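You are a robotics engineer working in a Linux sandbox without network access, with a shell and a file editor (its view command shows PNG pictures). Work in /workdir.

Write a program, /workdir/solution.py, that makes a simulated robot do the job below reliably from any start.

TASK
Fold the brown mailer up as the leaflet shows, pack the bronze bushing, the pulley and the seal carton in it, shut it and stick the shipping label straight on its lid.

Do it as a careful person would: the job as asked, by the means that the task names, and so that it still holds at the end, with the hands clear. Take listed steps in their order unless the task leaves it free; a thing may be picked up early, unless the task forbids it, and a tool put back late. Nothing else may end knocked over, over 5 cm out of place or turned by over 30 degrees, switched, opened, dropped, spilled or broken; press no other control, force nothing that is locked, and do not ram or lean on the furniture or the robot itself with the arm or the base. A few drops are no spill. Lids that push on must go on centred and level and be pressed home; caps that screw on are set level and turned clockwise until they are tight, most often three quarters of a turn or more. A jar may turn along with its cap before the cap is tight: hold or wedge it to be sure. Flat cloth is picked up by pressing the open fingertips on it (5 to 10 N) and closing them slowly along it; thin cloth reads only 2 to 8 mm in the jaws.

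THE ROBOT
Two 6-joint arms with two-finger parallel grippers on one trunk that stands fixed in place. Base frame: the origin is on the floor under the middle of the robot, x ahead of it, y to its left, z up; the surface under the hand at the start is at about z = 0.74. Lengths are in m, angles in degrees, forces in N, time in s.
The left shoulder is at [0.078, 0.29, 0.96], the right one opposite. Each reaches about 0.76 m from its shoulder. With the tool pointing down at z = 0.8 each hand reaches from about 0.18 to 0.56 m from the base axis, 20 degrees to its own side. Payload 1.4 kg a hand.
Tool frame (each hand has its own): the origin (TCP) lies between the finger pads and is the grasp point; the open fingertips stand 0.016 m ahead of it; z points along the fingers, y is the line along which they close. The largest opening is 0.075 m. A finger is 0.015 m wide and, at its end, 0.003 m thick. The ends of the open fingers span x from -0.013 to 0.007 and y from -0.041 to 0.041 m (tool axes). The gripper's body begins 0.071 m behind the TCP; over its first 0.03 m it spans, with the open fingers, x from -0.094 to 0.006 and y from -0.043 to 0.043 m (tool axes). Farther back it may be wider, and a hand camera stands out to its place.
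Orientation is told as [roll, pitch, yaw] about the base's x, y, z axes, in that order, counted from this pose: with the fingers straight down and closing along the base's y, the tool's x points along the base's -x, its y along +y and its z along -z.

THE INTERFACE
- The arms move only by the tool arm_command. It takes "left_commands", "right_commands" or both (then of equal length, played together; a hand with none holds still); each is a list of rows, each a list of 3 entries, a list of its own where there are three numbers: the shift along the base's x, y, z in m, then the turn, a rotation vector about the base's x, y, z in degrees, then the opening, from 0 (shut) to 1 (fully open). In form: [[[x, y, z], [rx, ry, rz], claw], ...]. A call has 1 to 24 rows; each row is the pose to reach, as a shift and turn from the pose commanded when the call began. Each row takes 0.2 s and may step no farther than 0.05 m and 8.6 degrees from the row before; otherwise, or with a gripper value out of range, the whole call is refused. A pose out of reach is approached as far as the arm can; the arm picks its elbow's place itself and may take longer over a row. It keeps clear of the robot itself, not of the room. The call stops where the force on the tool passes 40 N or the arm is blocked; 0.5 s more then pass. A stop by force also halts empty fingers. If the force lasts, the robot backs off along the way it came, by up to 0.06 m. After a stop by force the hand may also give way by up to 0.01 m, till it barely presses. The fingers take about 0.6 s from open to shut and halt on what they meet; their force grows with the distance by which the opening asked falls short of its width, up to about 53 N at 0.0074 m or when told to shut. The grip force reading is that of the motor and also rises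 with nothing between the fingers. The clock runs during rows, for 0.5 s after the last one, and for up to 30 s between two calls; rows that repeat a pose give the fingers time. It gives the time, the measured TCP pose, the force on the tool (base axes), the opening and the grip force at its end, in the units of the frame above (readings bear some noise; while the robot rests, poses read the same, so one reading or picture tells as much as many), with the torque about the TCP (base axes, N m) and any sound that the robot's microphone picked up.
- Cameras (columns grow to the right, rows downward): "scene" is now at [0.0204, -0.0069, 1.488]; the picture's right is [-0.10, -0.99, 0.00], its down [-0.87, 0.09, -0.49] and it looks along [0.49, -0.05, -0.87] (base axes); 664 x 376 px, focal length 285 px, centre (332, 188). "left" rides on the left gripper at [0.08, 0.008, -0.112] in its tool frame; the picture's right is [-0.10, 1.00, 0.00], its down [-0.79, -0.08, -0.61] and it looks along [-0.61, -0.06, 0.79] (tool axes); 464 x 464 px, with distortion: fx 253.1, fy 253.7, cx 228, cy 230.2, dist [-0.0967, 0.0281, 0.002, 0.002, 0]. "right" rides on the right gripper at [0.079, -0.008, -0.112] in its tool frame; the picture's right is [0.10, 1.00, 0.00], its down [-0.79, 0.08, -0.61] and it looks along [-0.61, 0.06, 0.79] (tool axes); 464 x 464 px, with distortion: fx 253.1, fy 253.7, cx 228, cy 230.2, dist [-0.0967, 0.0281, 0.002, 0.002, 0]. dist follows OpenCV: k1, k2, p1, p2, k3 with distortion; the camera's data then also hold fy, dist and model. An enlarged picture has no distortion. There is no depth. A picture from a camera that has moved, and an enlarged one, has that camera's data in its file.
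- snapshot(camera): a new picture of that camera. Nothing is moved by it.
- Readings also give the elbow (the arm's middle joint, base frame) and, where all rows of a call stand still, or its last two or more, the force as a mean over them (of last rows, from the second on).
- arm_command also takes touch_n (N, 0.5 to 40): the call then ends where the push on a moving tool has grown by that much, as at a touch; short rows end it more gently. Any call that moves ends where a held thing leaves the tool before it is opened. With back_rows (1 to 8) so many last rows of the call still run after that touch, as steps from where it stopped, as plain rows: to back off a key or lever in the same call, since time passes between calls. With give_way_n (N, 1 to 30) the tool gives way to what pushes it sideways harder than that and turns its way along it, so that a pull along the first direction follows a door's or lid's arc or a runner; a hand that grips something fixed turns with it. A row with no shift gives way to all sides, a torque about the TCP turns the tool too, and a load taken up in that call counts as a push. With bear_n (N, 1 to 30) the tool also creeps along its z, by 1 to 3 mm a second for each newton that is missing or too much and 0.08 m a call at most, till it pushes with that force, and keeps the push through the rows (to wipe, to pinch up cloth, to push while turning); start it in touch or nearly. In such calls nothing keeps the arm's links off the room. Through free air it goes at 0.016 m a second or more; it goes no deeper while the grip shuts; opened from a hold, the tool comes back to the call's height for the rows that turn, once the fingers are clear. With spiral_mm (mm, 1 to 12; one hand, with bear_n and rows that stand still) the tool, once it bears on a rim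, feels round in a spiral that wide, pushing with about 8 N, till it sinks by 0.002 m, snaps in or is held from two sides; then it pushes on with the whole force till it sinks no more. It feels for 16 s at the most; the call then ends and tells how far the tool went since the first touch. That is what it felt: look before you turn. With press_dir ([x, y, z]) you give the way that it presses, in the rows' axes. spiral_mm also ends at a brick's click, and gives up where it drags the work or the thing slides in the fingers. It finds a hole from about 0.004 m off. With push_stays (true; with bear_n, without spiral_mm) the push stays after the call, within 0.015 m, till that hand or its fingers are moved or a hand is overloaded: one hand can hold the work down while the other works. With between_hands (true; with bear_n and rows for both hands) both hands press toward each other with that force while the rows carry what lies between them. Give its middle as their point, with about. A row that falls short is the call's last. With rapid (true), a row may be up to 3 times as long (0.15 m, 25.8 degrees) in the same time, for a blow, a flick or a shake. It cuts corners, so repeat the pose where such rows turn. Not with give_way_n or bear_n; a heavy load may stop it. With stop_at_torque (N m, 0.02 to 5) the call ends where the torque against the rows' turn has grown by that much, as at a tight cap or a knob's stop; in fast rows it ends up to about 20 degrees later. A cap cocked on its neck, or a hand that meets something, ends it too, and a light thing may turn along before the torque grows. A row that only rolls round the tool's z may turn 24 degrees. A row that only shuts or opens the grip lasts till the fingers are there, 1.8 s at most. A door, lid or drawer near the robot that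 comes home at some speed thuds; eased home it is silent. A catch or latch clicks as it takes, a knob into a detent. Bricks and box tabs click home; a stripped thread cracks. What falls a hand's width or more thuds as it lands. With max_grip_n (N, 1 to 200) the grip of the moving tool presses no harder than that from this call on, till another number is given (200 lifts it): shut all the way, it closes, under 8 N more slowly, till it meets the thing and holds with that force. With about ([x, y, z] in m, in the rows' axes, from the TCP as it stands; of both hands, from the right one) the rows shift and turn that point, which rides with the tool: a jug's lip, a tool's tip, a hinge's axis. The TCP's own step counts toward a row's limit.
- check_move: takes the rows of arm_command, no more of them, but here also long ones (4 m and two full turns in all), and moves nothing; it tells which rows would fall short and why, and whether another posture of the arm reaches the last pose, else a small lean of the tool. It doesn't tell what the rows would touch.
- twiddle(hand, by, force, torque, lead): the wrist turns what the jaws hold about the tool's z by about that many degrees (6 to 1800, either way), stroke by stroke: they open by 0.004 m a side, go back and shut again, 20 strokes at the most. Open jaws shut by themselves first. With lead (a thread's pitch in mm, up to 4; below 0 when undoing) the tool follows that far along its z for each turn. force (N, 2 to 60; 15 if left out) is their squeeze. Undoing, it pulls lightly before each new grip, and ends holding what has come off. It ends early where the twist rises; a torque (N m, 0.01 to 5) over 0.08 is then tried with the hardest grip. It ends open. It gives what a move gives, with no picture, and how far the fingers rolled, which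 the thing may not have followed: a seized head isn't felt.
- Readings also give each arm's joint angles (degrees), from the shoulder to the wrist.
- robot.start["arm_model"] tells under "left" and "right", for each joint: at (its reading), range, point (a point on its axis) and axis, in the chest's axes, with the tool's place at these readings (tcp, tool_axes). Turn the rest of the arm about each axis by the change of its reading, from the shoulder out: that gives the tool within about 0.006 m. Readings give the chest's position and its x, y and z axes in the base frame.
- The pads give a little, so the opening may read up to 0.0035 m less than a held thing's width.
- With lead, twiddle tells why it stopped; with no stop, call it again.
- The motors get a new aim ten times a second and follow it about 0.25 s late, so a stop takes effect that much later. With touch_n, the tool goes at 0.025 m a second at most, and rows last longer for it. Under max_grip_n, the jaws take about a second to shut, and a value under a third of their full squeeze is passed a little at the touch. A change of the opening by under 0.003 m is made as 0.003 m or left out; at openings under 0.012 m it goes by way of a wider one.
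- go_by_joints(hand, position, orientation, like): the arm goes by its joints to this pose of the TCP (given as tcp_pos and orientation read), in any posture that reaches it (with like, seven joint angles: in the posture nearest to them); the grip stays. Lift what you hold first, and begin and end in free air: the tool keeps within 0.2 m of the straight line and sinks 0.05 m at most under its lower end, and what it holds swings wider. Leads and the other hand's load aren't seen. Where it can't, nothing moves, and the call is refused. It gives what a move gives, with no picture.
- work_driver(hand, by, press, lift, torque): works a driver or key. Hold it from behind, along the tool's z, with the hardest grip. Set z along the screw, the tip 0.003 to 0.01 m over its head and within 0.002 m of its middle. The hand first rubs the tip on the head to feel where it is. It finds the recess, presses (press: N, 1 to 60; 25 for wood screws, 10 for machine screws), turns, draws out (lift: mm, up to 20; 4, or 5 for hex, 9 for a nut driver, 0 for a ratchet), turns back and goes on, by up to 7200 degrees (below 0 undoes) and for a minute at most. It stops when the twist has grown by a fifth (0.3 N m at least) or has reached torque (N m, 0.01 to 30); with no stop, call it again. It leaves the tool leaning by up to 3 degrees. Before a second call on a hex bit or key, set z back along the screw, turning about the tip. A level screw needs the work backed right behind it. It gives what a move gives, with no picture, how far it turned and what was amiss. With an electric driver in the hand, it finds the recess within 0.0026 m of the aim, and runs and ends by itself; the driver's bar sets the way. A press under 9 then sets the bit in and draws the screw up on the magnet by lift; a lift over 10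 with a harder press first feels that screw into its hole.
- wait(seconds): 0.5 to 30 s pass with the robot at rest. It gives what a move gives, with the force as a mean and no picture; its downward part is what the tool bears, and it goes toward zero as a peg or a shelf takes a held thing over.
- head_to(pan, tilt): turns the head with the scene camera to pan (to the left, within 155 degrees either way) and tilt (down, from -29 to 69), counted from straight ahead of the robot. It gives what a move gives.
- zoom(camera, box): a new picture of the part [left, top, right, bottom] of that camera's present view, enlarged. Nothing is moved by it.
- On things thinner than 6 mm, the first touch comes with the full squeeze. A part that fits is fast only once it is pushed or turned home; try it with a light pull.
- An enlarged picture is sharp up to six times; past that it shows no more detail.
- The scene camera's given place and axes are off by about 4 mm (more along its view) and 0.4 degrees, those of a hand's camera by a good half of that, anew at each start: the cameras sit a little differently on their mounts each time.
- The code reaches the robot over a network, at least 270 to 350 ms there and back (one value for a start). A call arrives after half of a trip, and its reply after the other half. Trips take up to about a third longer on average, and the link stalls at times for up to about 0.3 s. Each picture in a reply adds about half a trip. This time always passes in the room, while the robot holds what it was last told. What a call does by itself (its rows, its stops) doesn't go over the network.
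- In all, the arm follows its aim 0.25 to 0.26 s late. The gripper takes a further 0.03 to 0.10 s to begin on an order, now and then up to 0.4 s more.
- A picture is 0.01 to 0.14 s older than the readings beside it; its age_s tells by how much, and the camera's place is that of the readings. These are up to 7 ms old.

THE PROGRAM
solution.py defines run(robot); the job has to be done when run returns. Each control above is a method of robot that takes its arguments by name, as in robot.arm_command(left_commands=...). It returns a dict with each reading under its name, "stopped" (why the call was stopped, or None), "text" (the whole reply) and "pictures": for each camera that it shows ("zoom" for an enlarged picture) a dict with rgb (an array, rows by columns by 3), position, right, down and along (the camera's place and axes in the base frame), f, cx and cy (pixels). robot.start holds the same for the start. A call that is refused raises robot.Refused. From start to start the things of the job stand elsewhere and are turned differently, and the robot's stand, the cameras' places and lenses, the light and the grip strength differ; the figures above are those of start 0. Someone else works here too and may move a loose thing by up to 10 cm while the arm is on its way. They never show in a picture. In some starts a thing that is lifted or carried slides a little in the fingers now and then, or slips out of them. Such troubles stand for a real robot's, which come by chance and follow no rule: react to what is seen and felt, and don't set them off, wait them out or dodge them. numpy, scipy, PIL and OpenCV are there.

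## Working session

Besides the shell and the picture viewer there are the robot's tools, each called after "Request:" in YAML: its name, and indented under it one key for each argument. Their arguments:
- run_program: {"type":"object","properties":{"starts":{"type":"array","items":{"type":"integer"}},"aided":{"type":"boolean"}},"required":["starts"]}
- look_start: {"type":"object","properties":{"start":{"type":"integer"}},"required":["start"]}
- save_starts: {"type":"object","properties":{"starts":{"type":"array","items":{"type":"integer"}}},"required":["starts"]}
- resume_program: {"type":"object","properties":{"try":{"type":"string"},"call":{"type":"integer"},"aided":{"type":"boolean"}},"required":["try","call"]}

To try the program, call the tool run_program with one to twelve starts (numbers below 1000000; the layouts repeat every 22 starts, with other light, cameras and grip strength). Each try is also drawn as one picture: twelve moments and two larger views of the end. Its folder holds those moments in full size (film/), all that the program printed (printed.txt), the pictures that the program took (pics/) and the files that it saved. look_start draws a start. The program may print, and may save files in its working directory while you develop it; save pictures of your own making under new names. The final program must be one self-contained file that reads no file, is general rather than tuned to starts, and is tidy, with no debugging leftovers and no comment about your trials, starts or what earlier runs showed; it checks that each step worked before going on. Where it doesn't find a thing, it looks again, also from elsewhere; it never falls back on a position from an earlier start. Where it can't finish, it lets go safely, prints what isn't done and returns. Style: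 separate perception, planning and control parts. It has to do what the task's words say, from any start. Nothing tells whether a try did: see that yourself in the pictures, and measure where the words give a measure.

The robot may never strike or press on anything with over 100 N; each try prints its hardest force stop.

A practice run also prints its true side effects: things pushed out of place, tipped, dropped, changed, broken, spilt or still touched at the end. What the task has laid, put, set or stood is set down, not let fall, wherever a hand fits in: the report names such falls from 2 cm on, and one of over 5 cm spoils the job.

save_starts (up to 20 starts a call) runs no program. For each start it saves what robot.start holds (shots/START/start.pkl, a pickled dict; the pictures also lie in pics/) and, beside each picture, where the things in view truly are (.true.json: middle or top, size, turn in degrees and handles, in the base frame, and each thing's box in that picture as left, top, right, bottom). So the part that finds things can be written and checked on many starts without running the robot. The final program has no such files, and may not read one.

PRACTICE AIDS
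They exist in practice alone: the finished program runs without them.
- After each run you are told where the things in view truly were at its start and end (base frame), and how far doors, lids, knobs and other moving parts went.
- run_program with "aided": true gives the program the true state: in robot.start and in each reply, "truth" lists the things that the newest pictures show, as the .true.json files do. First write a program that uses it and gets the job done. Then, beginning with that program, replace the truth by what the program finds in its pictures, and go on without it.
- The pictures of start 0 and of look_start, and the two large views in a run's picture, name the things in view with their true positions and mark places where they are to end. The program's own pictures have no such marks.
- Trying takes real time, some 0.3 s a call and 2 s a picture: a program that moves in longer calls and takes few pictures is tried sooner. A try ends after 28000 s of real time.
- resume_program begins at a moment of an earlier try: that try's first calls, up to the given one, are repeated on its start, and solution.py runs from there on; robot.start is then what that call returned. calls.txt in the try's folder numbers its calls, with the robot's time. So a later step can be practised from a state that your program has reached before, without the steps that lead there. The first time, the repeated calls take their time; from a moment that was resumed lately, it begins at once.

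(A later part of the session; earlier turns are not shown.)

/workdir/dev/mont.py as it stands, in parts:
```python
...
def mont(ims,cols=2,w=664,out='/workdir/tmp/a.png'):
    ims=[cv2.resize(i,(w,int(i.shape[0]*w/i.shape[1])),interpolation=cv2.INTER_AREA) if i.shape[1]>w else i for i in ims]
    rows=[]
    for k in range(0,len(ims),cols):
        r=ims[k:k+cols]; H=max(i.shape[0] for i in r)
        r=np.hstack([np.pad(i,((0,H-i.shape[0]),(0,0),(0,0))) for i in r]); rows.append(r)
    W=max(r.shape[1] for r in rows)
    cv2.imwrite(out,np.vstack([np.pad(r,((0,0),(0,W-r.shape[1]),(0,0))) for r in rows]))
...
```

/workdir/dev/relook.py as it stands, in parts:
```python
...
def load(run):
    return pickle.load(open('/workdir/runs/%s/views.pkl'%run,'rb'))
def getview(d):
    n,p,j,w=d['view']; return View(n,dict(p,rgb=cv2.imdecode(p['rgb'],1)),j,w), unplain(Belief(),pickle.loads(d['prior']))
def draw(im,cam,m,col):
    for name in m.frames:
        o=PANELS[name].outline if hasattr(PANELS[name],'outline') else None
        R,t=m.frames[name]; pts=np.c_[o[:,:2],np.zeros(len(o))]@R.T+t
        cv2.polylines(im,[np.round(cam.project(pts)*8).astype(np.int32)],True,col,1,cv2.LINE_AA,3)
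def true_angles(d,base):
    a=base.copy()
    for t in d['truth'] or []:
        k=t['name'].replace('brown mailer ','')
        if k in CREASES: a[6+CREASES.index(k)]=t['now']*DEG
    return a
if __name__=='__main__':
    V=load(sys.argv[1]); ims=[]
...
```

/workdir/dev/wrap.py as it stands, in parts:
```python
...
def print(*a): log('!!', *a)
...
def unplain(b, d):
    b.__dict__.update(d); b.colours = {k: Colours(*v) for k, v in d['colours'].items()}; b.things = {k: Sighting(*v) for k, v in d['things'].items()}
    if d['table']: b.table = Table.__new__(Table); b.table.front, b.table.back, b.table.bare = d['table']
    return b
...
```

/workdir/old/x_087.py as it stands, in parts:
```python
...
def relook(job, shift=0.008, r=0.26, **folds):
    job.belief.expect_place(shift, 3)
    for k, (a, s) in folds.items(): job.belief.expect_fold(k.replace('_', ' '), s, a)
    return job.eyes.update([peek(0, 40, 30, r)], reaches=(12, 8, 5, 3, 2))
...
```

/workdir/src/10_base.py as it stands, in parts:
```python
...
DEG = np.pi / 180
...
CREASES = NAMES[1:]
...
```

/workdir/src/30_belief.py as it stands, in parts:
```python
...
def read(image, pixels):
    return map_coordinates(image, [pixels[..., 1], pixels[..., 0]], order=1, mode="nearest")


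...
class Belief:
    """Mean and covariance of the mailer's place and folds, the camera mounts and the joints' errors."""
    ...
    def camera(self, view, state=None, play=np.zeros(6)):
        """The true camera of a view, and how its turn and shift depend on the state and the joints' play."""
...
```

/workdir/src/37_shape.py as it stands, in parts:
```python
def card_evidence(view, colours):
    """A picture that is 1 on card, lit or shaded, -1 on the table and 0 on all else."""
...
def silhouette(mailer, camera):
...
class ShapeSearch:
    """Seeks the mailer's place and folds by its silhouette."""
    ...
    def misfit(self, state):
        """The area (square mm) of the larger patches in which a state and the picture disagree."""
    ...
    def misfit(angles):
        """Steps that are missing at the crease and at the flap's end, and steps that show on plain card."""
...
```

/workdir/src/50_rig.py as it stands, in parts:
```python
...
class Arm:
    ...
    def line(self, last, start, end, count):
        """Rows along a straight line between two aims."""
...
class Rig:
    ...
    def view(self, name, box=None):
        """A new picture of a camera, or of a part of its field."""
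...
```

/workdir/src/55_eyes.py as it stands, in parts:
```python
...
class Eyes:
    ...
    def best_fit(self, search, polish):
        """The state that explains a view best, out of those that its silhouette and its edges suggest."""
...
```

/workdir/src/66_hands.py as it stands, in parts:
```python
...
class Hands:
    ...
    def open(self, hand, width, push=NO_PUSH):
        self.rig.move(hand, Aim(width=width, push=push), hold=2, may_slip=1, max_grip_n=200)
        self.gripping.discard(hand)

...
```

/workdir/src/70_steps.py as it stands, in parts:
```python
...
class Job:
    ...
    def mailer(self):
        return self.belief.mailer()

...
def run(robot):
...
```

```bash
cd /workdir; cat src/30_belief.py | sed -n 95,195p; grep -n "def colours_round_blank" -A28 src/*.py | cut -d- -f3-; grep -n "class View" -A45 src/*.py | cut -d- -f3-
```

```text
    def __init__(self):
        self.mean, spread = np.zeros(STATE_SIZE), np.zeros(STATE_SIZE)
        self.mean[2] = TABLE_Z
        spread[PLACEMENT] = [0.01, 0.01, 0.1 * MM, 0.03 * DEG, 0.03 * DEG, 3 * DEG]
        spread[ANGLES] = 0.05 * DEG
        spread[SCENE_MOUNT] = [0.4 * DEG] * 3 + [5 * MM] * 3
        for hand in HANDS:
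            spread[OFFSETS[hand]] = np.array([0.6, 0.6, 0.6, 3, 2, 3]) * DEG
            self.mean[FLEX[hand]] = np.array([0.08, 0.05, 0.07, 0.33, 0.28, 0.3]) * DEG
            spread[FLEX[hand]] = np.array([0.01, 0.06, 0.06, 0.15, 0.15, 0.01]) * DEG
            spread[HAND_MOUNT[hand]] = [0.25 * DEG] * 3 + [2.5 * MM] * 3
            self.mean[BASE_SHIFT[hand]], spread[BASE_SHIFT[hand]] = 3 * MM * UP, 3 * MM
        ties = zeroing_ties()
        self.mean, self.cov = ties @ self.mean, ties * spread ** 2 @ ties.T
        self.colours = {}  # by camera
        self.springy = set()  # creases that have been bent and that nothing holds
        self.seen = self.mean[:ANGLES.stop].copy()  # the mailer at the last look
        self.table = None
        self.things = {}  # sightings of what stands on the table or in the mailer, by name

    def mailer(self, state=None):
        state = self.mean if state is None else state
        return Mailer(state[PLACEMENT], state[ANGLES])

    def loosen(self, index, spread, value=None):
        """Forget what was known of one number."""
        self.cov[index, :] = self.cov[:, index] = 0
        self.cov[index, index] = spread ** 2
        if value is not None:
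            self.mean[index] = value

    def expect_place(self, shift, degrees, centre=None, yaw=None):
        for axis in (0, 1):
            self.loosen(axis, shift, None if centre is None else centre[axis])
        self.loosen(5, degrees * DEG, None if yaw is None else yaw * DEG)

    def expect_fold(self, crease, spread, angle=None):
        self.loosen(ANGLES.start + CREASES.index(crease), spread * DEG, None if angle is None else angle * DEG)

    def expect(self, folds):
        """Creases are about to be worked; the next look has to tell whether they rest at these angles."""
        self.springy |= set(folds)
        for crease, angle in folds.items():
            self.expect_fold(crease, 10, angle)

    def hold_fast(self, folds):
        """Creases are locked at these angles."""
        self.springy -= set(folds)
        for crease, angle in folds.items():
            self.expect_fold(crease, 0.05, angle)
            self.seen[ANGLES.start + CREASES.index(crease)] = angle * DEG

    def trust(self, state, shift, degrees, folds):
        """Take the mailer to be near a state: within a shift, a turn, and at most so many degrees at springy creases."""
        self.expect_place(shift, degrees, state[:2], state[5] / DEG)
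        for crease, angle, spread in zip(CREASES, state[ANGLES] / DEG, self.spread()[ANGLES] / DEG):
            self.expect_fold(crease, folds if spread > 4.5 else 2 if crease in self.springy else 0.05, angle)

    def spread(self):
        return np.sqrt(np.diag(self.cov))

    def fix_calibration(self):
        """From now on pictures tell of the mailer alone."""
        for index in range(ANGLES.stop, STATE_SIZE):
            self.loosen(index, 1e-5)

    def joint_errors(self, hand, joints, state=None):
        """True joint angles less those read, for an arm that bears only its own weight."""
        state = self.mean if state is None else state
        return state[OFFSETS[hand]] + state[FLEX[hand]] * CHAINS[hand].weight_torques(joints)

    def camera(self, view, state=None, play=np.zeros(6)):
        """The true camera of a view, and how its turn and shift depend on the state and the joints' play."""
        state = self.mean if state is None else state
        slopes = np.zeros((6, STATE_SIZE))
        if view.name == "scene":
            slopes[:, SCENE_MOUNT] = np.eye(6)
            camera = Camera(view.picture, view.position, view.axes)
            return camera.moved(state[SCENE_MOUNT] + 0.1 * play, view.position), slopes, 0.1 * np.eye(6)
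        chain, joints = CHAINS[view.name], view.joints[view.name]
        read_tcp, read_axes = chain.forward(joints)[:2]
        tcp, axes, points, joint_axes = chain.forward(joints + self.joint_errors(view.name, joints, state) + play)
        mount = state[HAND_MOUNT[view.name]]
        position = tcp + axes @ (read_axes.T @ (view.position - read_tcp) + mount[3:])
        by_joint = np.vstack([joint_axes.T, np.cross(joint_axes, position - points).T])
        slopes[:, OFFSETS[view.name]] = by_joint
        slopes[:, FLEX[view.name]] = by_joint * chain.weight_torques(joints)
        slopes[:, HAND_MOUNT[view.name]] = np.kron(np.eye(2), axes)
        slopes[3:, BASE_SHIFT[view.name]] = np.eye(3)
        position = position + state[BASE_SHIFT[view.name]]
        return Camera(view.picture, position, axes @ exp_rot(mount[:3]) @ read_axes.T @ view.axes), slopes, by_joint

    def robot_balls(self, view, state=None):
        state = self.mean if state is None else state
        return np.vstack([
            CHAINS[hand].balls(joints + self.joint_errors(hand, joints, state), view.widths[hand])
            + np.r_[state[BASE_SHIFT[hand]], 0]
            for hand, joints in view.joints.items()
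        ])

src/35_edges.py:189:def colours_round_blank(belief, view):
    """The colours on both sides of the rim of the flat blank, whose place is known."""
    mailer, camera, balls = belief.mailer(), belief.camera(view)[0], belief.robot_balls(view)

    def medians(depths):
        points = np.vstack([RIM_POINT + depth * RIM_NORMAL for depth in depths]) @ mailer.axes.T + mailer.origin
        pixels = camera.project(points[~hidden_by_balls(camera.position, points, balls, 0.01)])
        values = np.array([read(image, pixels[camera.shows(pixels)]) for image in (view.light, view.warmth, view.yellow)])
        return np.median(values[:, values[1] > belief.colours[view.name].warmth - 0.22], axis=1)

    return Colours(*medians((-0.01, -0.02)), medians((0.01, 0.02, 0.04))[2])
src/30_belief.py:45:class View:
    """A picture with the arms' readings at that moment."""

    def __init__(self, name, picture, joints, widths):
        self.name, self.picture, self.joints, self.widths = name, picture, joints, widths
        self.position = np.array(picture["position"], float)
        axes = np.column_stack([picture["right"], picture["down"], picture["along"]])
        self.axes = Rotation.from_matrix(axes).as_matrix()
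        logs = np.log(cv2.GaussianBlur(picture["rgb"].astype(np.float32), (0, 0), 0.6) + 4)
        burnt = np.clip((logs[..., 0] - np.log(240)) / 0.05, 0, 1)  # red that is cut off is made up from green and blue
        logs[..., 0] += burnt * np.maximum(1.6 * logs[..., 1] - 0.6 * logs[..., 2] - logs[..., 0], 0)
        self.light = logs[..., 1]
        self.warmth = cv2.GaussianBlur(logs[..., 0] - logs[..., 2], (0, 0), 1.0)
        self.yellow = cv2.GaussianBlur(2 * logs[..., 1] - logs[..., 0] - logs[..., 2], (0, 0), 1.0)


class Colours(NamedTuple):
    """How lit card looks to one camera, and how yellow the table is."""
    light: float
    warmth: float
    yellow: float
    table_yellow: float


def read(image, pixels):
    return map_coordinates(image, [pixels[..., 1], pixels[..., 0]], order=1, mode="nearest")


PLACEMENT, ANGLES, SCENE_MOUNT = slice(0, 6), slice(6, 22), slice(22, 28)
OFFSETS = {"left": slice(28, 34), "right": slice(46, 52)}
FLEX = {"left": slice(34, 40), "right": slice(52, 58)}
HAND_MOUNT = {"left": slice(40, 46), "right": slice(58, 64)}
BASE_SHIFT = {"left": slice(64, 67), "right": slice(67, 70)}
STATE_SIZE = 70


def zeroing_ties():
    """Each arm's shift nearly cancels what its joints' errors do to the TCP when the tool points down in front of it."""
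    ties = np.eye(STATE_SIZE)
    for hand, chain in CHAINS.items():
        joints = chain.solve(chain.base + [0.32, 0, 0.08], DOWN)
        tcp, _, points, axes = chain.forward(joints)
        slopes = np.cross(axes, tcp - points).T
        ties[BASE_SHIFT[hand], OFFSETS[hand]] = -slopes
        ties[BASE_SHIFT[hand], FLEX[hand]] = -slopes * chain.weight_torques(joints)
    return ties
```

```bash
cd /workdir; cat > dev/evid.py <<'EOF'
"python3 dev/evid.py RUN_startN PIC... : picture with fit, evidence and misfit"
import sys; sys.path.insert(0,'/workdir/dev')
src=open('/workdir/dev/relook.py').read().split("if __name__")[0]; exec(src)
V=load(sys.argv[1]); ims=[]
for k in map(int,sys.argv[2:]):
    d=V[k]; view,b=getview(d); cam=b.camera(view)[0]; E=Eyes(None,b); s=ShapeSearch(b,view)
    st=E.best_fit(s,True); tr=true_angles(d,st)
    builtins.print(k,'misfit %.0f true %.0f'%(s.misfit(st),s.misfit(tr)),np.round(b.colours['scene'],2),{SHORT(c):(round(b.mean[6+i]/DEG),round(st[6+i]/DEG),round(tr[6+i]/DEG)) for i,c in enumerate(CREASES) if c in b.springy})
    im=view.picture['rgb'][...,::-1].copy(); draw(im,cam,b.mailer(tr),(0,255,0)); draw(im,cam,b.mailer(st),(0,0,255)); ims.append(im)
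    ev=cv2.cvtColor(((s.evidence+1)*127).astype(np.uint8),cv2.COLOR_GRAY2BGR); draw(ev,cam,b.mailer(st),(0,0,255)); ims.append(ev)
mont(ims,2,664)
EOF
python3 dev/evid.py 125_start518 92 97 98 99
```

```text
92 misfit 3308 true 3976 [ 5.2  0.4  0.1 -0. ] {'fw': (77, 82, 81), 'bw': (80, 80, 80), 'l': (-21, -21, -20), 'tf': (-15, -15, 21), 'lfe': (-1, -1, 1), 'lbe': (96, 96, 97), 'rfe': (-45, -45, -45), 'rbe': (-37, -37, -37)}
97 misfit 2987 true 4007 [ 5.2  0.4  0.1 -0. ] {'fw': (76, 82, 81), 'bw': (80, 80, 80), 'l': (-21, -21, -20), 'tf': (-14, -14, 21), 'lfe': (95, 98, 97), 'lbe': (96, 95, 97), 'rfe': (-45, -45, -45), 'rbe': (-37, -37, -37)}
98 misfit 2512 true 3686 [ 5.2  0.4  0.1 -0. ] {'fw': (82, 83, 81), 'bw': (80, 81, 81), 'l': (-21, -23, -20), 'tf': (-14, -9, 21), 'lfe': (98, 100, 97), 'lbe': (95, 96, 97), 'rfe': (-45, -45, -45), 'rbe': (-37, -37, -37)}
99 misfit 4122 true 4924 [ 5.2  0.4  0.1 -0. ] {'fw': (83, 82, 81), 'bw': (81, 80, 80), 'l': (-23, -21, -20), 'tf': (-9, -14, 21), 'lfe': (100, 99, 97), 'lbe': (96, 96, 97), 'rfe': (-45, -45, -45), 'rbe': (-37, -37, -37)}
```

View /workdir/tmp/a.png

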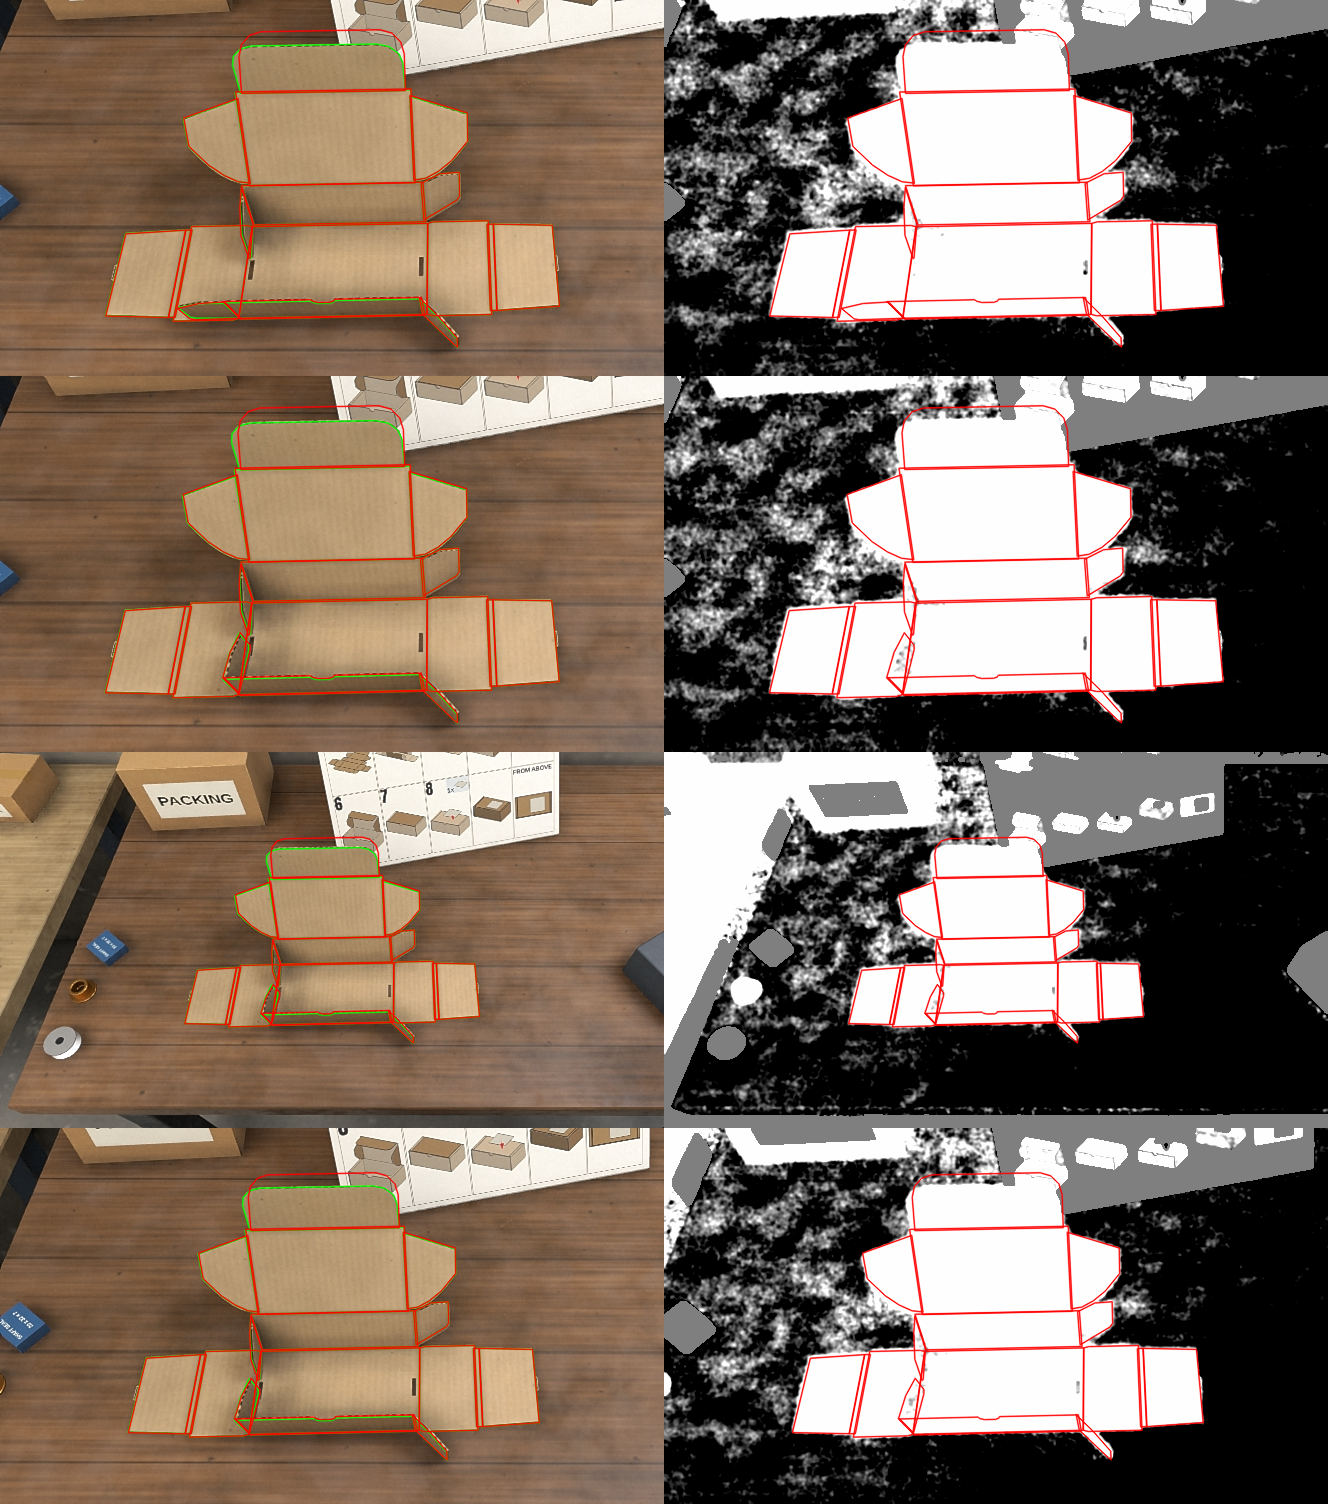

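```bash
cd /workdir; cat dev/looks.py; cat dev/expo.py | head -20; grep -n "class Table" -A50 src/*.py | cut -d- -f3- ; grep -n "card_evidence\|\.colours" src/*.py | cut -c1-170; ls runs/*/views.pkl | wc -l; nproc
```

```text
"python3 dev/looks.py RUNGLOB [python] : replays every look offline, lists fold errors"
import sys,glob; sys.path.insert(0,'/workdir/dev'); import mk,os; os.chdir('/workdir/tmp'); exec(mk.source(0))
from multiprocessing import Pool
LONG={SHORT('brown mailer '+c):c for c in CREASES}
def cases(run):
    V=pickle.load(open(run+'/views.pkl','rb')); T=[]; now={}
    for l in open(run+'/trace.txt'):
        m=re.match(r'#(\d+)',l)
        if m: now={**now,**{LONG[k]:float(v) for k,v in re.findall(r' (\w+)=(-?\d+)',l) if k in LONG}}; T.append((int(m[1]),now))
    for l in open(run+'/log.txt'):
        m=re.search(r'#(\d+) look p(\d+)',l)
        if m and 'tilt' not in l:
            k=int(m[2])
            while V[k-1]['n']==V[k]['n']-1 and ('p%d '%(k-1)) not in open(run+'/log.txt').read(): k-=1
            d=V[k]; d['now']=d.get('now') or [t for n,t in [(0,{})]+T if n<=d['n']][-1]
            if pickle.loads(d['prior'])['springy']: yield run.split('/')[-1],k,d
def one(c):
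    run,k,d=c; n,p,j,w=d['view']; view=View(n,dict(p,rgb=cv2.imdecode(p['rgb'],1)),j,w); b=unplain(Belief(),pickle.loads(d['prior']))
    Dev.now=d['now']; PRE(b); E=Eyes(None,b); E.view_of=lambda *a:view; t=time.time()
    try: LOOK(E,polish=b.mailer().angles['lid']<60)
    except Failure as e: return '%s p%d %s'%(run,k,e),99,0
    M=b.mailer(); e={SHORT('brown mailer '+c):round(M.angles[c]-d['now'].get(c,0)) for c in CREASES if abs(M.angles[c]-d['now'].get(c,0))>4.5 and c in b.springy}
    return '%s p%d %s'%(run,k,e) if e else '',sum(map(abs,e.values())),time.time()-t
LOOK=Eyes.look.__closure__[[c for c in Eyes.look.__code__.co_freevars].index('f')].cell_contents; PRE=lambda b:None
if len(sys.argv)>2: exec(sys.argv[2])
C=[c for r in sorted(glob.glob('/workdir/runs/'+sys.argv[1])) for c in cases(r) if eval(os.environ.get('IF','1'),{'r':c[0],'k':c[1]})]
with Pool(2) as P: R=P.map(one,C)
for r in R:
    if r[0]: builtins.print(r[0])
builtins.print(len(R),'looks, bad',sum(r[1]>0 for r in R),'sum',sum(r[1] for r in R),'time %.1f'%np.mean([r[2] for r in R]))
"colours of card, table and floor in the first scene picture of all saved starts"
import sys; sys.path.insert(0,'/workdir/dev'); import mk,os,re,glob,json; os.chdir('/workdir/tmp'); exec(mk.source(0))
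rows=[]
for d in sorted(glob.glob('/workdir/shots/*'),key=lambda d:int(d.split('/')[-1])):
    s=int(d.split('/')[-1]); st=pickle.load(open(d+'/start.pkl','rb'))
    tj=json.load(open(glob.glob(d+'/pics/*scene.true.json')[0])); things=tj if isinstance(tj,list) else tj.get('things',tj)
    m=[t for t in things if t['name']=='brown mailer']
    if not m: continue
    m=m[0]; b=Belief()
    v=View('scene',st['pictures']['scene'],{h:np.delete(st[h+'_joint angles'],2)*DEG for h in HANDS},{h:.075 for h in HANDS})
    b.mean[:2]=m['centre'][:2]; b.mean[5]=m['yaw']*DEG
    cam=b.camera(v)[0]; M=b.mailer()
    def med(points):
        px=cam.project(points); px=px[cam.shows(px)]
        return np.array([np.median(read(i,px)) for i in (v.light,v.warmth,v.yellow)]) if len(px) else np.full(3,np.nan), px
    card,px=med((RIM_POINT-.015*RIM_NORMAL)@M.axes.T+M.origin); tab,_=med((RIM_POINT+.03*RIM_NORMAL)@M.axes.T+M.origin)
    fl,_=med(np.array([(.195,y,TABLE_Z) for y in np.arange(-.3,.3,.01)]))
    rgb=np.median(st['pictures']['scene']['rgb'][px[:,1].astype(int),px[:,0].astype(int)],0)
    rows.append((s,rgb,card,tab,fl))
for s,rgb,c,t,f in sorted(rows,key=lambda r:-r[1][0])[:14]+sorted(rows,key=lambda r:-r[1][0])[-4:]:
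src/40_things.py:101:class Table:
    """Where the table's top is free: from its front edge to what stands at its back."""

    XS, YS = np.arange(0.15, 0.95, 0.005), np.arange(-0.7, 0.7, 0.005)

    def __init__(self, belief, view):
        camera, colours = belief.camera(view)[0], belief.colours[view.name]
        warm, bright = view.warmth > colours.warmth - 0.24, view.light > colours.light - 0.28
        wood, paper, bare = (
            top_view(mask.astype(np.float32), camera, self.XS, self.YS, TABLE_Z) > 0.5
            for mask in (warm, bright & ~warm, warm & ~bright)
        )
        self.front = self.XS[np.argmax(wood[:, np.abs(self.YS) < 0.45].mean(1) > 0.75)] + 0.01
        leaflet = (paper[:, np.abs(self.YS) < 0.4].sum(1) > 30) & (self.XS > self.front + 0.3)
        self.back = self.XS[np.argmax(leaflet)] if leaflet.any() else self.front + 0.45
        self.bare = cv2.blur(bare.astype(np.float32), (17, 17))

    def is_bare(self, place):
        return self.bare[np.searchsorted(self.XS, place[0]), np.searchsorted(self.YS, place[1])] > 0.9
src/30_belief.py:110:        self.colours = {}  # by camera
src/35_edges.py:100:            offsets, strengths = find_edges(view, outline, reach * MM, belief.colours[view.name])
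src/35_edges.py:151:    contrast, belief.colours[view.name] = card_contrast(view)
src/35_edges.py:168:    contrast, belief.colours[view.name] = card_contrast(view)
src/35_edges.py:197:        return np.median(values[:, values[1] > belief.colours[view.name].warmth - 0.22], axis=1)
src/37_shape.py:3:def card_evidence(view, colours):
src/37_shape.py:65:        self.evidence = card_evidence(view, belief.colours[view.name])
src/40_things.py:59:    evidence = thing_evidence(name, view, belief.colours[view.name], camera.scale_at(near))
src/40_things.py:107:        camera, colours = belief.camera(view)[0], belief.colours[view.name]
src/55_eyes.py:41:                self.belief.colours["scene"] = colours_round_blank(self.belief, view)
src/70_steps.py:108:        self.belief.colours[hand] = Colours(*np.median(colours, axis=0))
229
2
```

```bash
cd /workdir; cat > dev/t2.py <<'EOF'
import sys; sys.path.insert(0,'/workdir/dev')
src=open('/workdir/dev/relook.py').read().split("if __name__")[0]; exec(src)
V=load(sys.argv[1]); ims=[]
for k in map(int,sys.argv[2:]):
    d=V[k]; view,b=getview(d); c=b.colours['scene']; builtins.print(np.round(c,3))
    ims.append(view.picture['rgb'][...,::-1].copy())
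    for im,mid,r in ((view.light,c.light-.4,.8),(view.warmth,c.warmth+.05,.25),(view.yellow,c.yellow-.05,.12)):
        ims.append(cv2.applyColorMap(np.clip(((im-mid)/r+1)*127,0,255).astype(np.uint8),cv2.COLORMAP_JET))
mont(ims,2,664)
EOF
python3 dev/t2.py 125_start518 98; python3 - <<'EOF'
import pickle
V=pickle.load(open('/workdir/runs/125_start518/views.pkl','rb')); print(sorted(V)[:20], V[sorted(V)[0]].keys())
EOF
```

```text
[ 5.2  0.4  0.1 -0. ]Traceback (most recent call last):
  File "<stdin>", line 2, in <module>
TypeError: '<' not supported between instances of 'dict' and 'dict'
```

View /workdir/tmp/a.png

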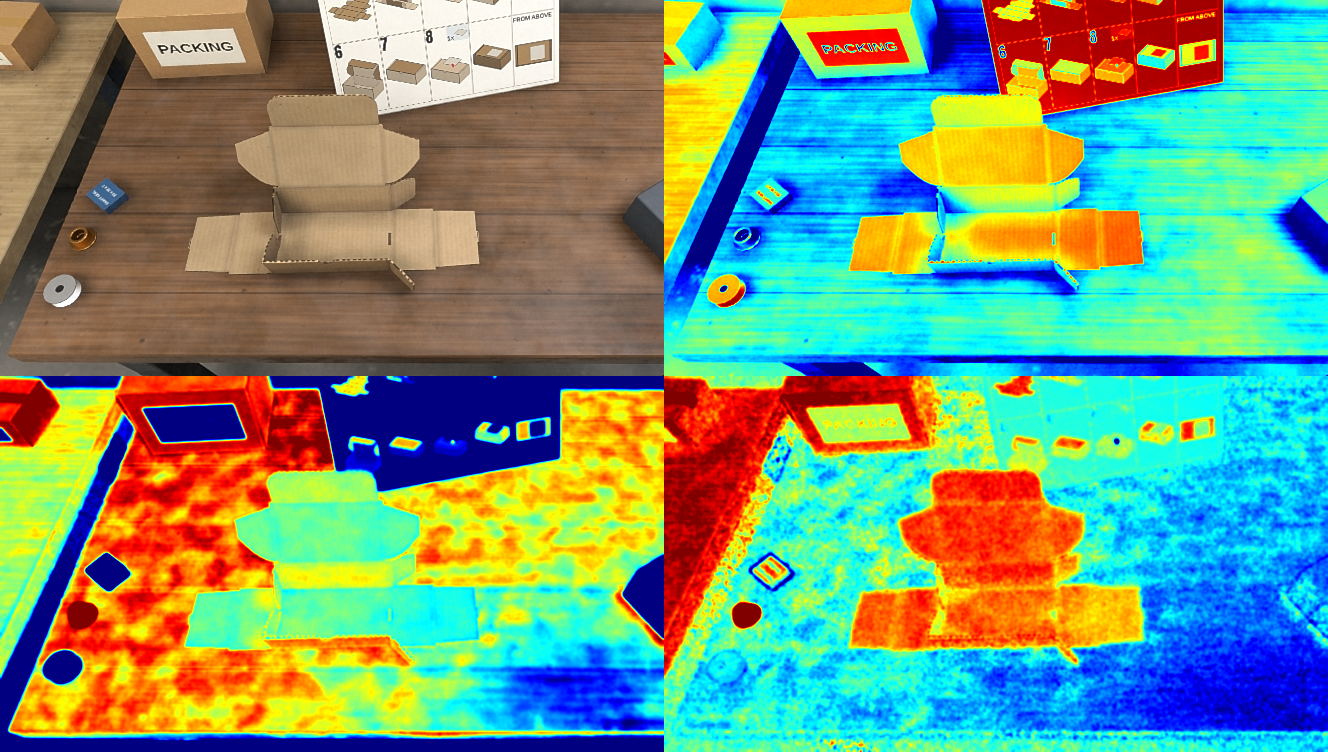

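```bash
cd /workdir; grep -n "colours\.\(yellow\|table_yellow\)" src/*.py | cut -c1-160; cat > dev/t3.py <<'EOF'
import sys,glob; sys.path.insert(0,'/workdir/dev')
src=open('/workdir/dev/relook.py').read().split("if __name__")[0]; exec(src)
from multiprocessing import Pool
def learn(s,state,c,q=50):
    mask=silhouette(s.belief.mailer(state),s.camera); side=int(50/np.sqrt(s.pixel_area))
    ring=cv2.dilate(mask,np.ones((side,side)))>mask; warm=s.view.warmth>c.warmth-.24
    return c._replace(yellow=np.median(s.view.yellow[(mask>0)&warm]),table_yellow=np.percentile(s.view.yellow[ring&warm],q))
def one(run):
    V=pickle.load(open(run+'/views.pkl','rb')); out=[]; c=None; cs=[]
    for k in [int(m) for m in re.findall(r'look p(\d+)',open(run+'/log.txt').read())]:
        if k+1>=len(V): continue
        view,b=getview(V[k]); st=unplain(Belief(),pickle.loads(V[k+1]['prior'])).seen
        if not b.springy: continue
        c0=b.colours['scene']; c=c or c0; r=[]
        s=ShapeSearch(b,view); r.append(s.misfit(st)); new=learn(s,st,c0)
        for cc in (c,new):
            s.evidence=card_evidence(view,cc); r.append(s.misfit(st))
        c=new; out.append(r); cs.append((new.yellow,new.table_yellow))
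    if not out: return ''
    out=np.array(out); cs=np.array(cs)
    return '%s n%d mean %s max %s  first %.3f %.3f  card %.3f..%.3f table %.3f..%.3f'%(run.split('/')[-1],len(out),out.mean(0).round(),out.max(0).round(),c0.yellow,c0.table_yellow,cs[:,0].min(),cs[:,0].max(),cs[:,1].min(),cs[:,1].max())
with Pool(2) as P:
    for r in P.imap(one,[r for g in sys.argv[1:] for r in sorted(glob.glob('/workdir/runs/%s_start*'%g))]): builtins.print(r)
EOF
time python3 dev/t3.py 125 123 120 119
```

```text
src/37_shape.py:5:    gap = max(colours.yellow - colours.table_yellow, 0.06)
src/37_shape.py:6:    yellow = np.clip((view.yellow - colours.yellow + gap / 2) / (gap / 4), -1, 1)
src/40_things.py:35:    warmth, light, yellow = view.warmth - colours.warmth, view.light - colours.light, view.yellow - colours.yellow
125_start518 n11 mean [1726. 1191. 1183.] max [3633. 2393. 2398.]  first 0.088 -0.009  card 0.093..0.107 table -0.000..0.012
125_start524 n7 mean [499. 498. 496.] max [963. 946. 924.]  first 0.120 0.028  card 0.121..0.123 table 0.031..0.037
123_start420 n29 mean [5. 6. 7.] max [59. 68. 95.]  first 0.103 -0.001  card 0.088..0.102 table -0.005..0.009
123_start438 n32 mean [37. 17. 24.] max [378. 183. 235.]  first 0.110 0.016  card 0.103..0.117 table 0.011..0.025
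120_start224 n33 mean [177. 194. 194.] max [2294. 2301. 2237.]  first 0.079 -0.025  card 0.072..0.095 table -0.030..-0.021
120_start225 n34 mean [30. 32. 33.] max [172. 267. 262.]  first 0.120 0.020  card 0.114..0.140 table 0.014..0.029
120_start226 n34 mean [34. 67. 68.] max [754. 787. 749.]  first 0.095 -0.001  card 0.085..0.104 table -0.015..0.004
120_start227 n33 mean [24. 25. 24.] max [201. 173. 198.]  first 0.138 0.035  card 0.127..0.154 table 0.031..0.046
120_start230 n34 mean [0. 0. 0.] max [0. 0. 0.]  first 0.126 0.019  card 0.116..0.141 table 0.005..0.026
120_start232 n33 mean [747. 520. 517.] max [3339. 2666. 2620.]  first 0.096 -0.008  card 0.095..0.118 table -0.000..0.014
120_start233 n35 mean [11. 15. 17.] max [183. 161. 166.]  first 0.134 0.035  card 0.120..0.149 table 0.025..0.044
120_start234 n33 mean [154. 108. 102.] max [625. 752. 741.]  first 0.172 0.069  card 0.160..0.190 table 0.061..0.082
120_start237 n33 mean [47. 10.  4.] max [347. 211.  50.]  first 0.175 0.080  card 0.174..0.197 table 0.072..0.088
120_start238 n32 mean [29.  2.  2.] max [335.  58.  36.]  first 0.087 -0.011  card 0.084..0.107 table -0.018..-0.002
120_start241 n34 mean [288. 110. 107.] max [961. 497. 546.]  first 0.094 -0.004  card 0.090..0.111 table 0.002..0.013
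120_start242 n33 mean [33. 51. 53.] max [237. 375. 463.]  first 0.102 -0.008  card 0.086..0.109 table -0.007..0.009
119_start113 n36 mean [127.  69.  62.] max [758. 582. 703.]  first 0.107 0.009  card 0.102..0.127 table 0.009..0.025
119_start132 n36 mean [12.  2.  2.] max [124.  82.  82.]  first 0.107 0.015  card 0.105..0.127 table 0.014..0.027
119_start206 n34 mean [55. 16. 14.] max [244. 153. 125.]  first 0.148 0.051  card 0.145..0.168 table 0.051..0.073
119_start21 n22 mean [583. 495. 485.] max [1022. 1243.  900.]  first 0.147 0.038  card 0.137..0.147 table 0.044..0.056
119_start213 n33 mean [45. 75. 73.] max [366. 533. 440.]  first 0.115 0.014  card 0.101..0.131 table -0.004..0.017
119_start217 n34 mean [82. 99. 81.] max [705. 706. 706.]  first 0.156 0.058  card 0.144..0.171 table 0.051..0.065
119_start221 n33 mean [0. 0. 0.] max [0. 0. 0.]  first 0.136 0.031  card 0.121..0.151 table 0.020..0.036
119_start222 n34 mean [24. 29. 26.] max [720. 945. 880.]  first 0.112 0.024  card 0.109..0.133 table 0.020..0.031
119_start229 n33 mean [18.  8.  8.] max [210. 137. 103.]  first 0.113 0.031  card 0.111..0.127 table 0.024..0.040
119_start231 n33 mean [82. 24. 21.] max [315. 206. 120.]  first 0.070 -0.021  card 0.070..0.092 table -0.025..-0.012
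119_start236 n33 mean [41. 43. 43.] max [1276. 1338. 1328.]  first 0.147 0.051  card 0.140..0.166 table 0.044..0.056
119_start240 n33 mean [58. 59. 61.] max [ 953. 1035. 1081.]  first 0.087 -0.005  card 0.080..0.103 table -0.019..0.000
real	0m13.338s
user	0m23.116s
sys	0m1.560s
```

```bash
cd /workdir; cat > dev/t4.py <<'EOF'
import sys,glob; sys.path.insert(0,'/workdir/dev')
src=open('/workdir/dev/relook.py').read().split("if __name__")[0]; exec(src)
from multiprocessing import Pool
def learn(s,state,c,q=50):
    mask=silhouette(s.belief.mailer(state),s.camera); side=int(50/np.sqrt(s.pixel_area))
    ring=cv2.dilate(mask,np.ones((side,side)))>mask; warm=s.view.warmth>c.warmth-.24
    return c._replace(yellow=np.median(s.view.yellow[(mask>0)&warm]),table_yellow=np.percentile(s.view.yellow[ring&warm],q))
def looks(run):
    V=pickle.load(open(run+'/views.pkl','rb'))
    for k in [int(m) for m in re.findall(r'look p(\d+)',open(run+'/log.txt').read())]:
        if k+1>=len(V): continue
        view,b=getview(V[k]); st=unplain(Belief(),pickle.loads(V[k+1]['prior'])).seen
        if b.springy: yield k,view,b,st,V[k]
def one(run):
    rows=[]; worst=(-1,)
    for k,view,b,st,d in looks(run):
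        c0=b.colours['scene']; s=ShapeSearch(b,view); c=learn(s,st,c0); m=s.misfit(st)
        if m>worst[0]: worst=(m,k)
        mask=silhouette(b.mailer(st),s.camera); px=lambda mm:np.ones((int(mm/np.sqrt(s.pixel_area))+1,)*2)
        warm=cv2.erode((view.warmth>c0.warmth-.24).astype(np.uint8),np.ones((5,5)))>0
        for lab,reg in ((1,cv2.erode(mask,px(8))>0),(0,cv2.dilate(mask,px(70))>cv2.dilate(mask,px(10)))):
            idx=np.flatnonzero(reg&warm); idx=np.random.choice(idx,300)
            rows.append(np.c_[np.full(300,lab),view.light.flat[idx]-c0.light,view.warmth.flat[idx]-c0.warmth,view.yellow.flat[idx]-c0.yellow,view.yellow.flat[idx]-c.yellow,np.full(300,c0.yellow-c0.table_yellow),np.full(300,c.yellow-c.table_yellow)])
    return run.split('/')[-1],worst,np.vstack(rows)
if __name__=='__main__':
  with Pool(2) as P: R=P.map(one,[r for g in sys.argv[1:] for r in sorted(glob.glob('/workdir/runs/%s_start*'%g))])
  builtins.print([(r[0],round(r[1][0]),r[1][1]) for r in R if r[1][0]>700])
  pickle.dump(R,open('/workdir/tmp/pix.pkl','wb'))
  ims=[]
  for name in ('125_start518','120_start232','119_start21','120_start224','120_start230','120_start234'):
    X=[r[2] for r in R if r[0]==name][0]
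    for ax,lo,hi in ((1,-1.4,.4),(2,-.25,.45)):
        im=np.full((300,440,3),255,np.uint8)
        for r in X[np.random.permutation(len(X))[:9000]]:
            cv2.circle(im,(int((r[ax]-lo)/(hi-lo)*440),int(100-r[3]/.1*100)),1,(0,0,255) if r[0] else (255,0,0),-1)
        cv2.line(im,(0,150),(440,150),(0,0,0)); cv2.putText(im,name+(' light' if ax==1 else ' warmth'),(5,15),0,.5,(0,0,0)); ims.append(im)
  mont(ims,4,330)
EOF
time python3 dev/t4.py 125 123 120 119
```

```text
[('125_start518', 3633, 79), ('125_start524', 963, 54), ('120_start224', 2294, 70), ('120_start226', 754, 102), ('120_start232', 3339, 81), ('120_start241', 961, 120), ('119_start113', 758, 46), ('119_start21', 1022, 96), ('119_start217', 705, 103), ('119_start222', 720, 93), ('119_start236', 1276, 102), ('119_start240', 953, 100)]
real	0m11.505s
user	0m19.083s
sys	0m0.850s
```

View /workdir/tmp/a.png

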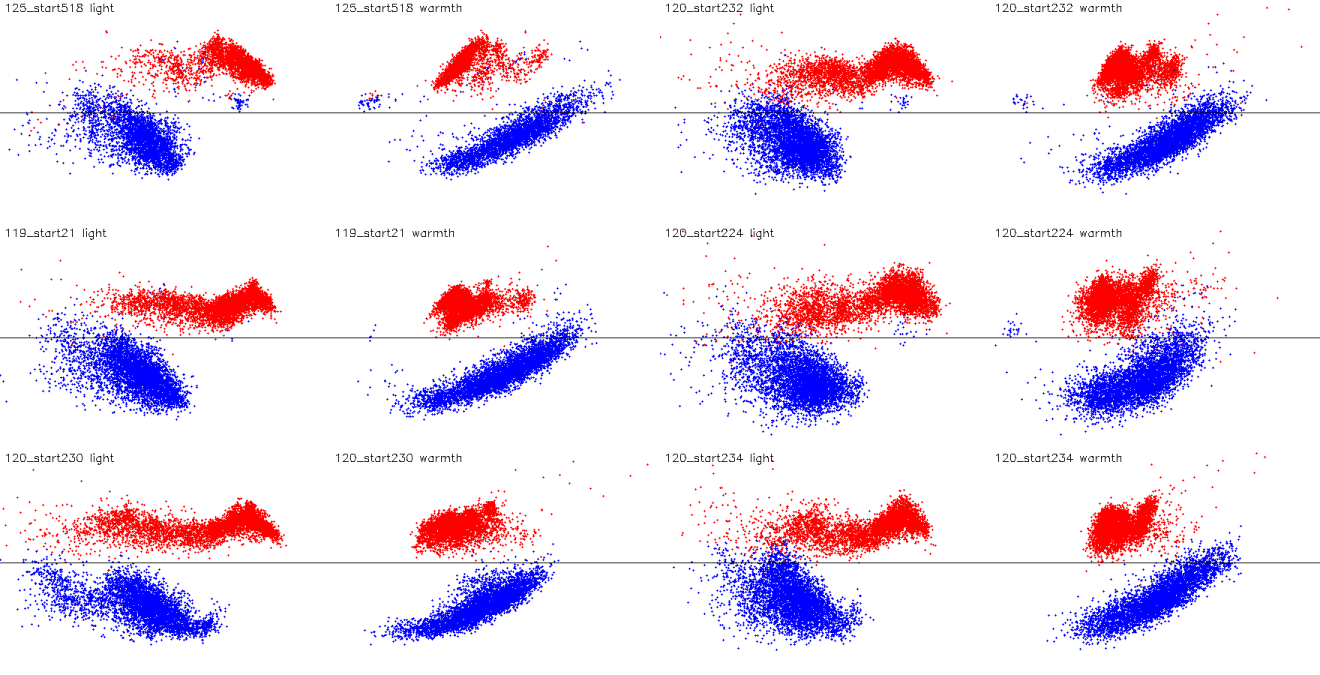

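```bash
cd /workdir; cat > dev/t5.py <<'EOF'
import pickle,numpy as np
R=pickle.load(open('/workdir/tmp/pix.pkl','rb'))
for k in (0,.08,.12,.16,.2,.24,.28):
    out=[]
    for t in (.04,.05,.06,.07,.08):
        fp=[];fn=[]
        for n,w,X in R:
            d=X[:,3]-k*X[:,2]; e=np.clip((d+t)/.025,-1,1)+np.clip((X[:,1]+.25)/.1,0,1)
            fp.append((e[X[:,0]==0]>0).mean()); fn.append((e[X[:,0]==1]<0).mean())
        out.append('t%.2f fp %.1f/%.1f fn %.1f/%.1f'%(t,100*np.mean(fp),100*max(fp),100*np.mean(fn),100*max(fn)))
    print(k,' | '.join(out))
print('gaps',np.round(sorted(np.median((X[:,3]-.18*X[:,2])[X[:,0]==0]) for n,w,X in R),3))
EOF
python3 dev/t5.py; sed -n 25,56p src/40_things.py; sed -n 140,175p src/35_edges.py
```

```text
0 t0.04 fp 1.8/7.6 fn 0.7/2.7 | t0.05 fp 4.3/12.8 fn 0.2/0.9 | t0.06 fp 8.9/19.9 fn 0.1/0.3 | t0.07 fp 16.6/31.2 fn 0.0/0.1 | t0.08 fp 27.4/47.5 fn 0.0/0.1
0.08 t0.04 fp 0.4/2.8 fn 1.0/4.1 | t0.05 fp 0.9/4.5 fn 0.3/1.4 | t0.06 fp 2.5/8.2 fn 0.1/0.5 | t0.07 fp 6.2/14.6 fn 0.1/0.4 | t0.08 fp 13.6/26.2 fn 0.0/0.1
0.12 t0.04 fp 0.2/2.4 fn 1.3/5.4 | t0.05 fp 0.4/2.7 fn 0.4/1.9 | t0.06 fp 1.1/4.6 fn 0.2/0.6 | t0.07 fp 3.1/8.9 fn 0.1/0.4 | t0.08 fp 8.1/16.6 fn 0.0/0.3
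0.16 t0.04 fp 0.2/2.4 fn 1.8/7.0 | t0.05 fp 0.3/2.5 fn 0.6/2.5 | t0.06 fp 0.5/2.8 fn 0.2/0.9 | t0.07 fp 1.4/4.7 fn 0.1/0.5 | t0.08 fp 4.2/9.9 fn 0.1/0.4
0.2 t0.04 fp 0.2/2.4 fn 2.4/9.2 | t0.05 fp 0.2/2.5 fn 0.8/3.7 | t0.06 fp 0.3/2.5 fn 0.3/1.3 | t0.07 fp 0.6/3.0 fn 0.1/0.5 | t0.08 fp 1.9/5.3 fn 0.1/0.5
0.24 t0.04 fp 0.2/2.3 fn 3.3/11.7 | t0.05 fp 0.2/2.5 fn 1.2/5.3 | t0.06 fp 0.3/2.5 fn 0.4/1.9 | t0.07 fp 0.4/2.7 fn 0.2/0.7 | t0.08 fp 1.0/3.9 fn 0.1/0.5
0.28 t0.04 fp 0.2/2.2 fn 4.5/15.1 | t0.05 fp 0.2/2.4 fn 1.8/7.2 | t0.06 fp 0.2/2.6 fn 0.7/3.1 | t0.07 fp 0.3/2.7 fn 0.3/1.1 | t0.08 fp 0.6/3.1 fn 0.1/0.5
gaps [-0.124 -0.123 -0.122 -0.122 -0.121 -0.12  -0.119 -0.119 -0.119 -0.119
 -0.118 -0.118 -0.116 -0.115 -0.115 -0.115 -0.115 -0.114 -0.114 -0.112
 -0.111 -0.111 -0.111 -0.109 -0.108 -0.107 -0.106 -0.102]
    place: np.ndarray
    yaw: float
    quality: float

    def at(self, offset):
        return self.place + np.array(offset) @ turn(UP, self.yaw).T


def thing_evidence(name, view, colours, scale):
    """A picture that is 1 where the colour is that of a thing and -1 where it is not."""
    warmth, light, yellow = view.warmth - colours.warmth, view.light - colours.light, view.yellow - colours.yellow
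    neutral = np.minimum((-0.2 - warmth) / 0.06, (warmth + 0.65) / 0.1)
    if name == BUSHING:
        margin = (warmth + 1.5 * yellow - 0.25) / 0.15
    elif name == CARTON:
        margin = (-0.6 - warmth) / 0.15
    elif name == PULLEY:
        margin = np.minimum(neutral, np.clip((light + 1.0) / 0.4, -0.2, 1))
    else:
        side = 2 * int(4 * MM * scale) + 1
        margin = cv2.morphologyEx(np.minimum(neutral, (light + 0.3) / 0.15), cv2.MORPH_CLOSE, np.ones((side, side)))
    return np.clip(margin, -1, 1).astype(np.float32)


def top_view(image, camera, xs, ys, height):
    """A picture's values over a level grid, 0 where it has none."""
    grid = np.stack(np.meshgrid(xs, ys, [height], indexing="ij"), -1)[:, :, 0]
    pixels = camera.project(grid)
    return (read(image, pixels) * camera.shows(pixels, 1)).astype(np.float32)


def find_thing(name, belief, view, near, reach):


RIM_POINT, RIM_NORMAL = flat_rim()


def search_flat_blank(belief, view):
    """Middle, yaw and score (1 at best) of the flat blank, sought over the whole table."""
    cell, low = 4 * MM, np.array([-0.05, -0.6])
    grid = np.stack(np.meshgrid(np.arange(250), np.arange(300), indexing="ij"), -1) * cell + low
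    camera = belief.camera(view)[0]
    pixels = camera.project(np.dstack([grid, np.full(grid.shape[:2], TABLE_Z + CARD)]))
    contrast, belief.colours[view.name] = card_contrast(view)
    top_view = cv2.GaussianBlur(read(contrast, pixels) * camera.shows(pixels), (0, 0), 1.0).astype(np.float32)
    best = (-1, None, None)
    for yaw in range(-180, 180, 3):
        kernel = np.zeros((151, 151), np.float32)
        for depth, sign in ((-7 * MM, 1), (7 * MM, -1)):
            cells = np.round((RIM_POINT + depth * RIM_NORMAL) @ turn(UP, yaw).T / cell).astype(int) + 75
            np.add.at(kernel, (cells[:, 0], cells[:, 1]), sign / (2 * len(cells)))
        scores = cv2.filter2D(top_view, -1, kernel, borderType=cv2.BORDER_CONSTANT)
        index = np.unravel_index(scores.argmax(), scores.shape)
        if scores[index] > best[0]:
            best = (float(scores[index]), grid[index], yaw)
    return best


def align_hand_view(belief, view):
    """A state under which a hand camera's picture of the flat blank roughly fits."""
    contrast, belief.colours[view.name] = card_contrast(view)
    mailer = belief.mailer()
    camera, slopes, _ = belief.camera(view)
    spread = slopes @ belief.cov @ slopes.T + np.diag([0.2 * DEG] * 3 + [MM] * 3) ** 2
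    root = np.linalg.cholesky(spread)
    points, normals = RIM_POINT @ mailer.axes.T + mailer.origin, RIM_NORMAL @ mailer.axes.T
    error = np.zeros(6)
    for blur, depth in ((10, 15 * MM), (5, 8 * MM), (2, 4 * MM)):
```

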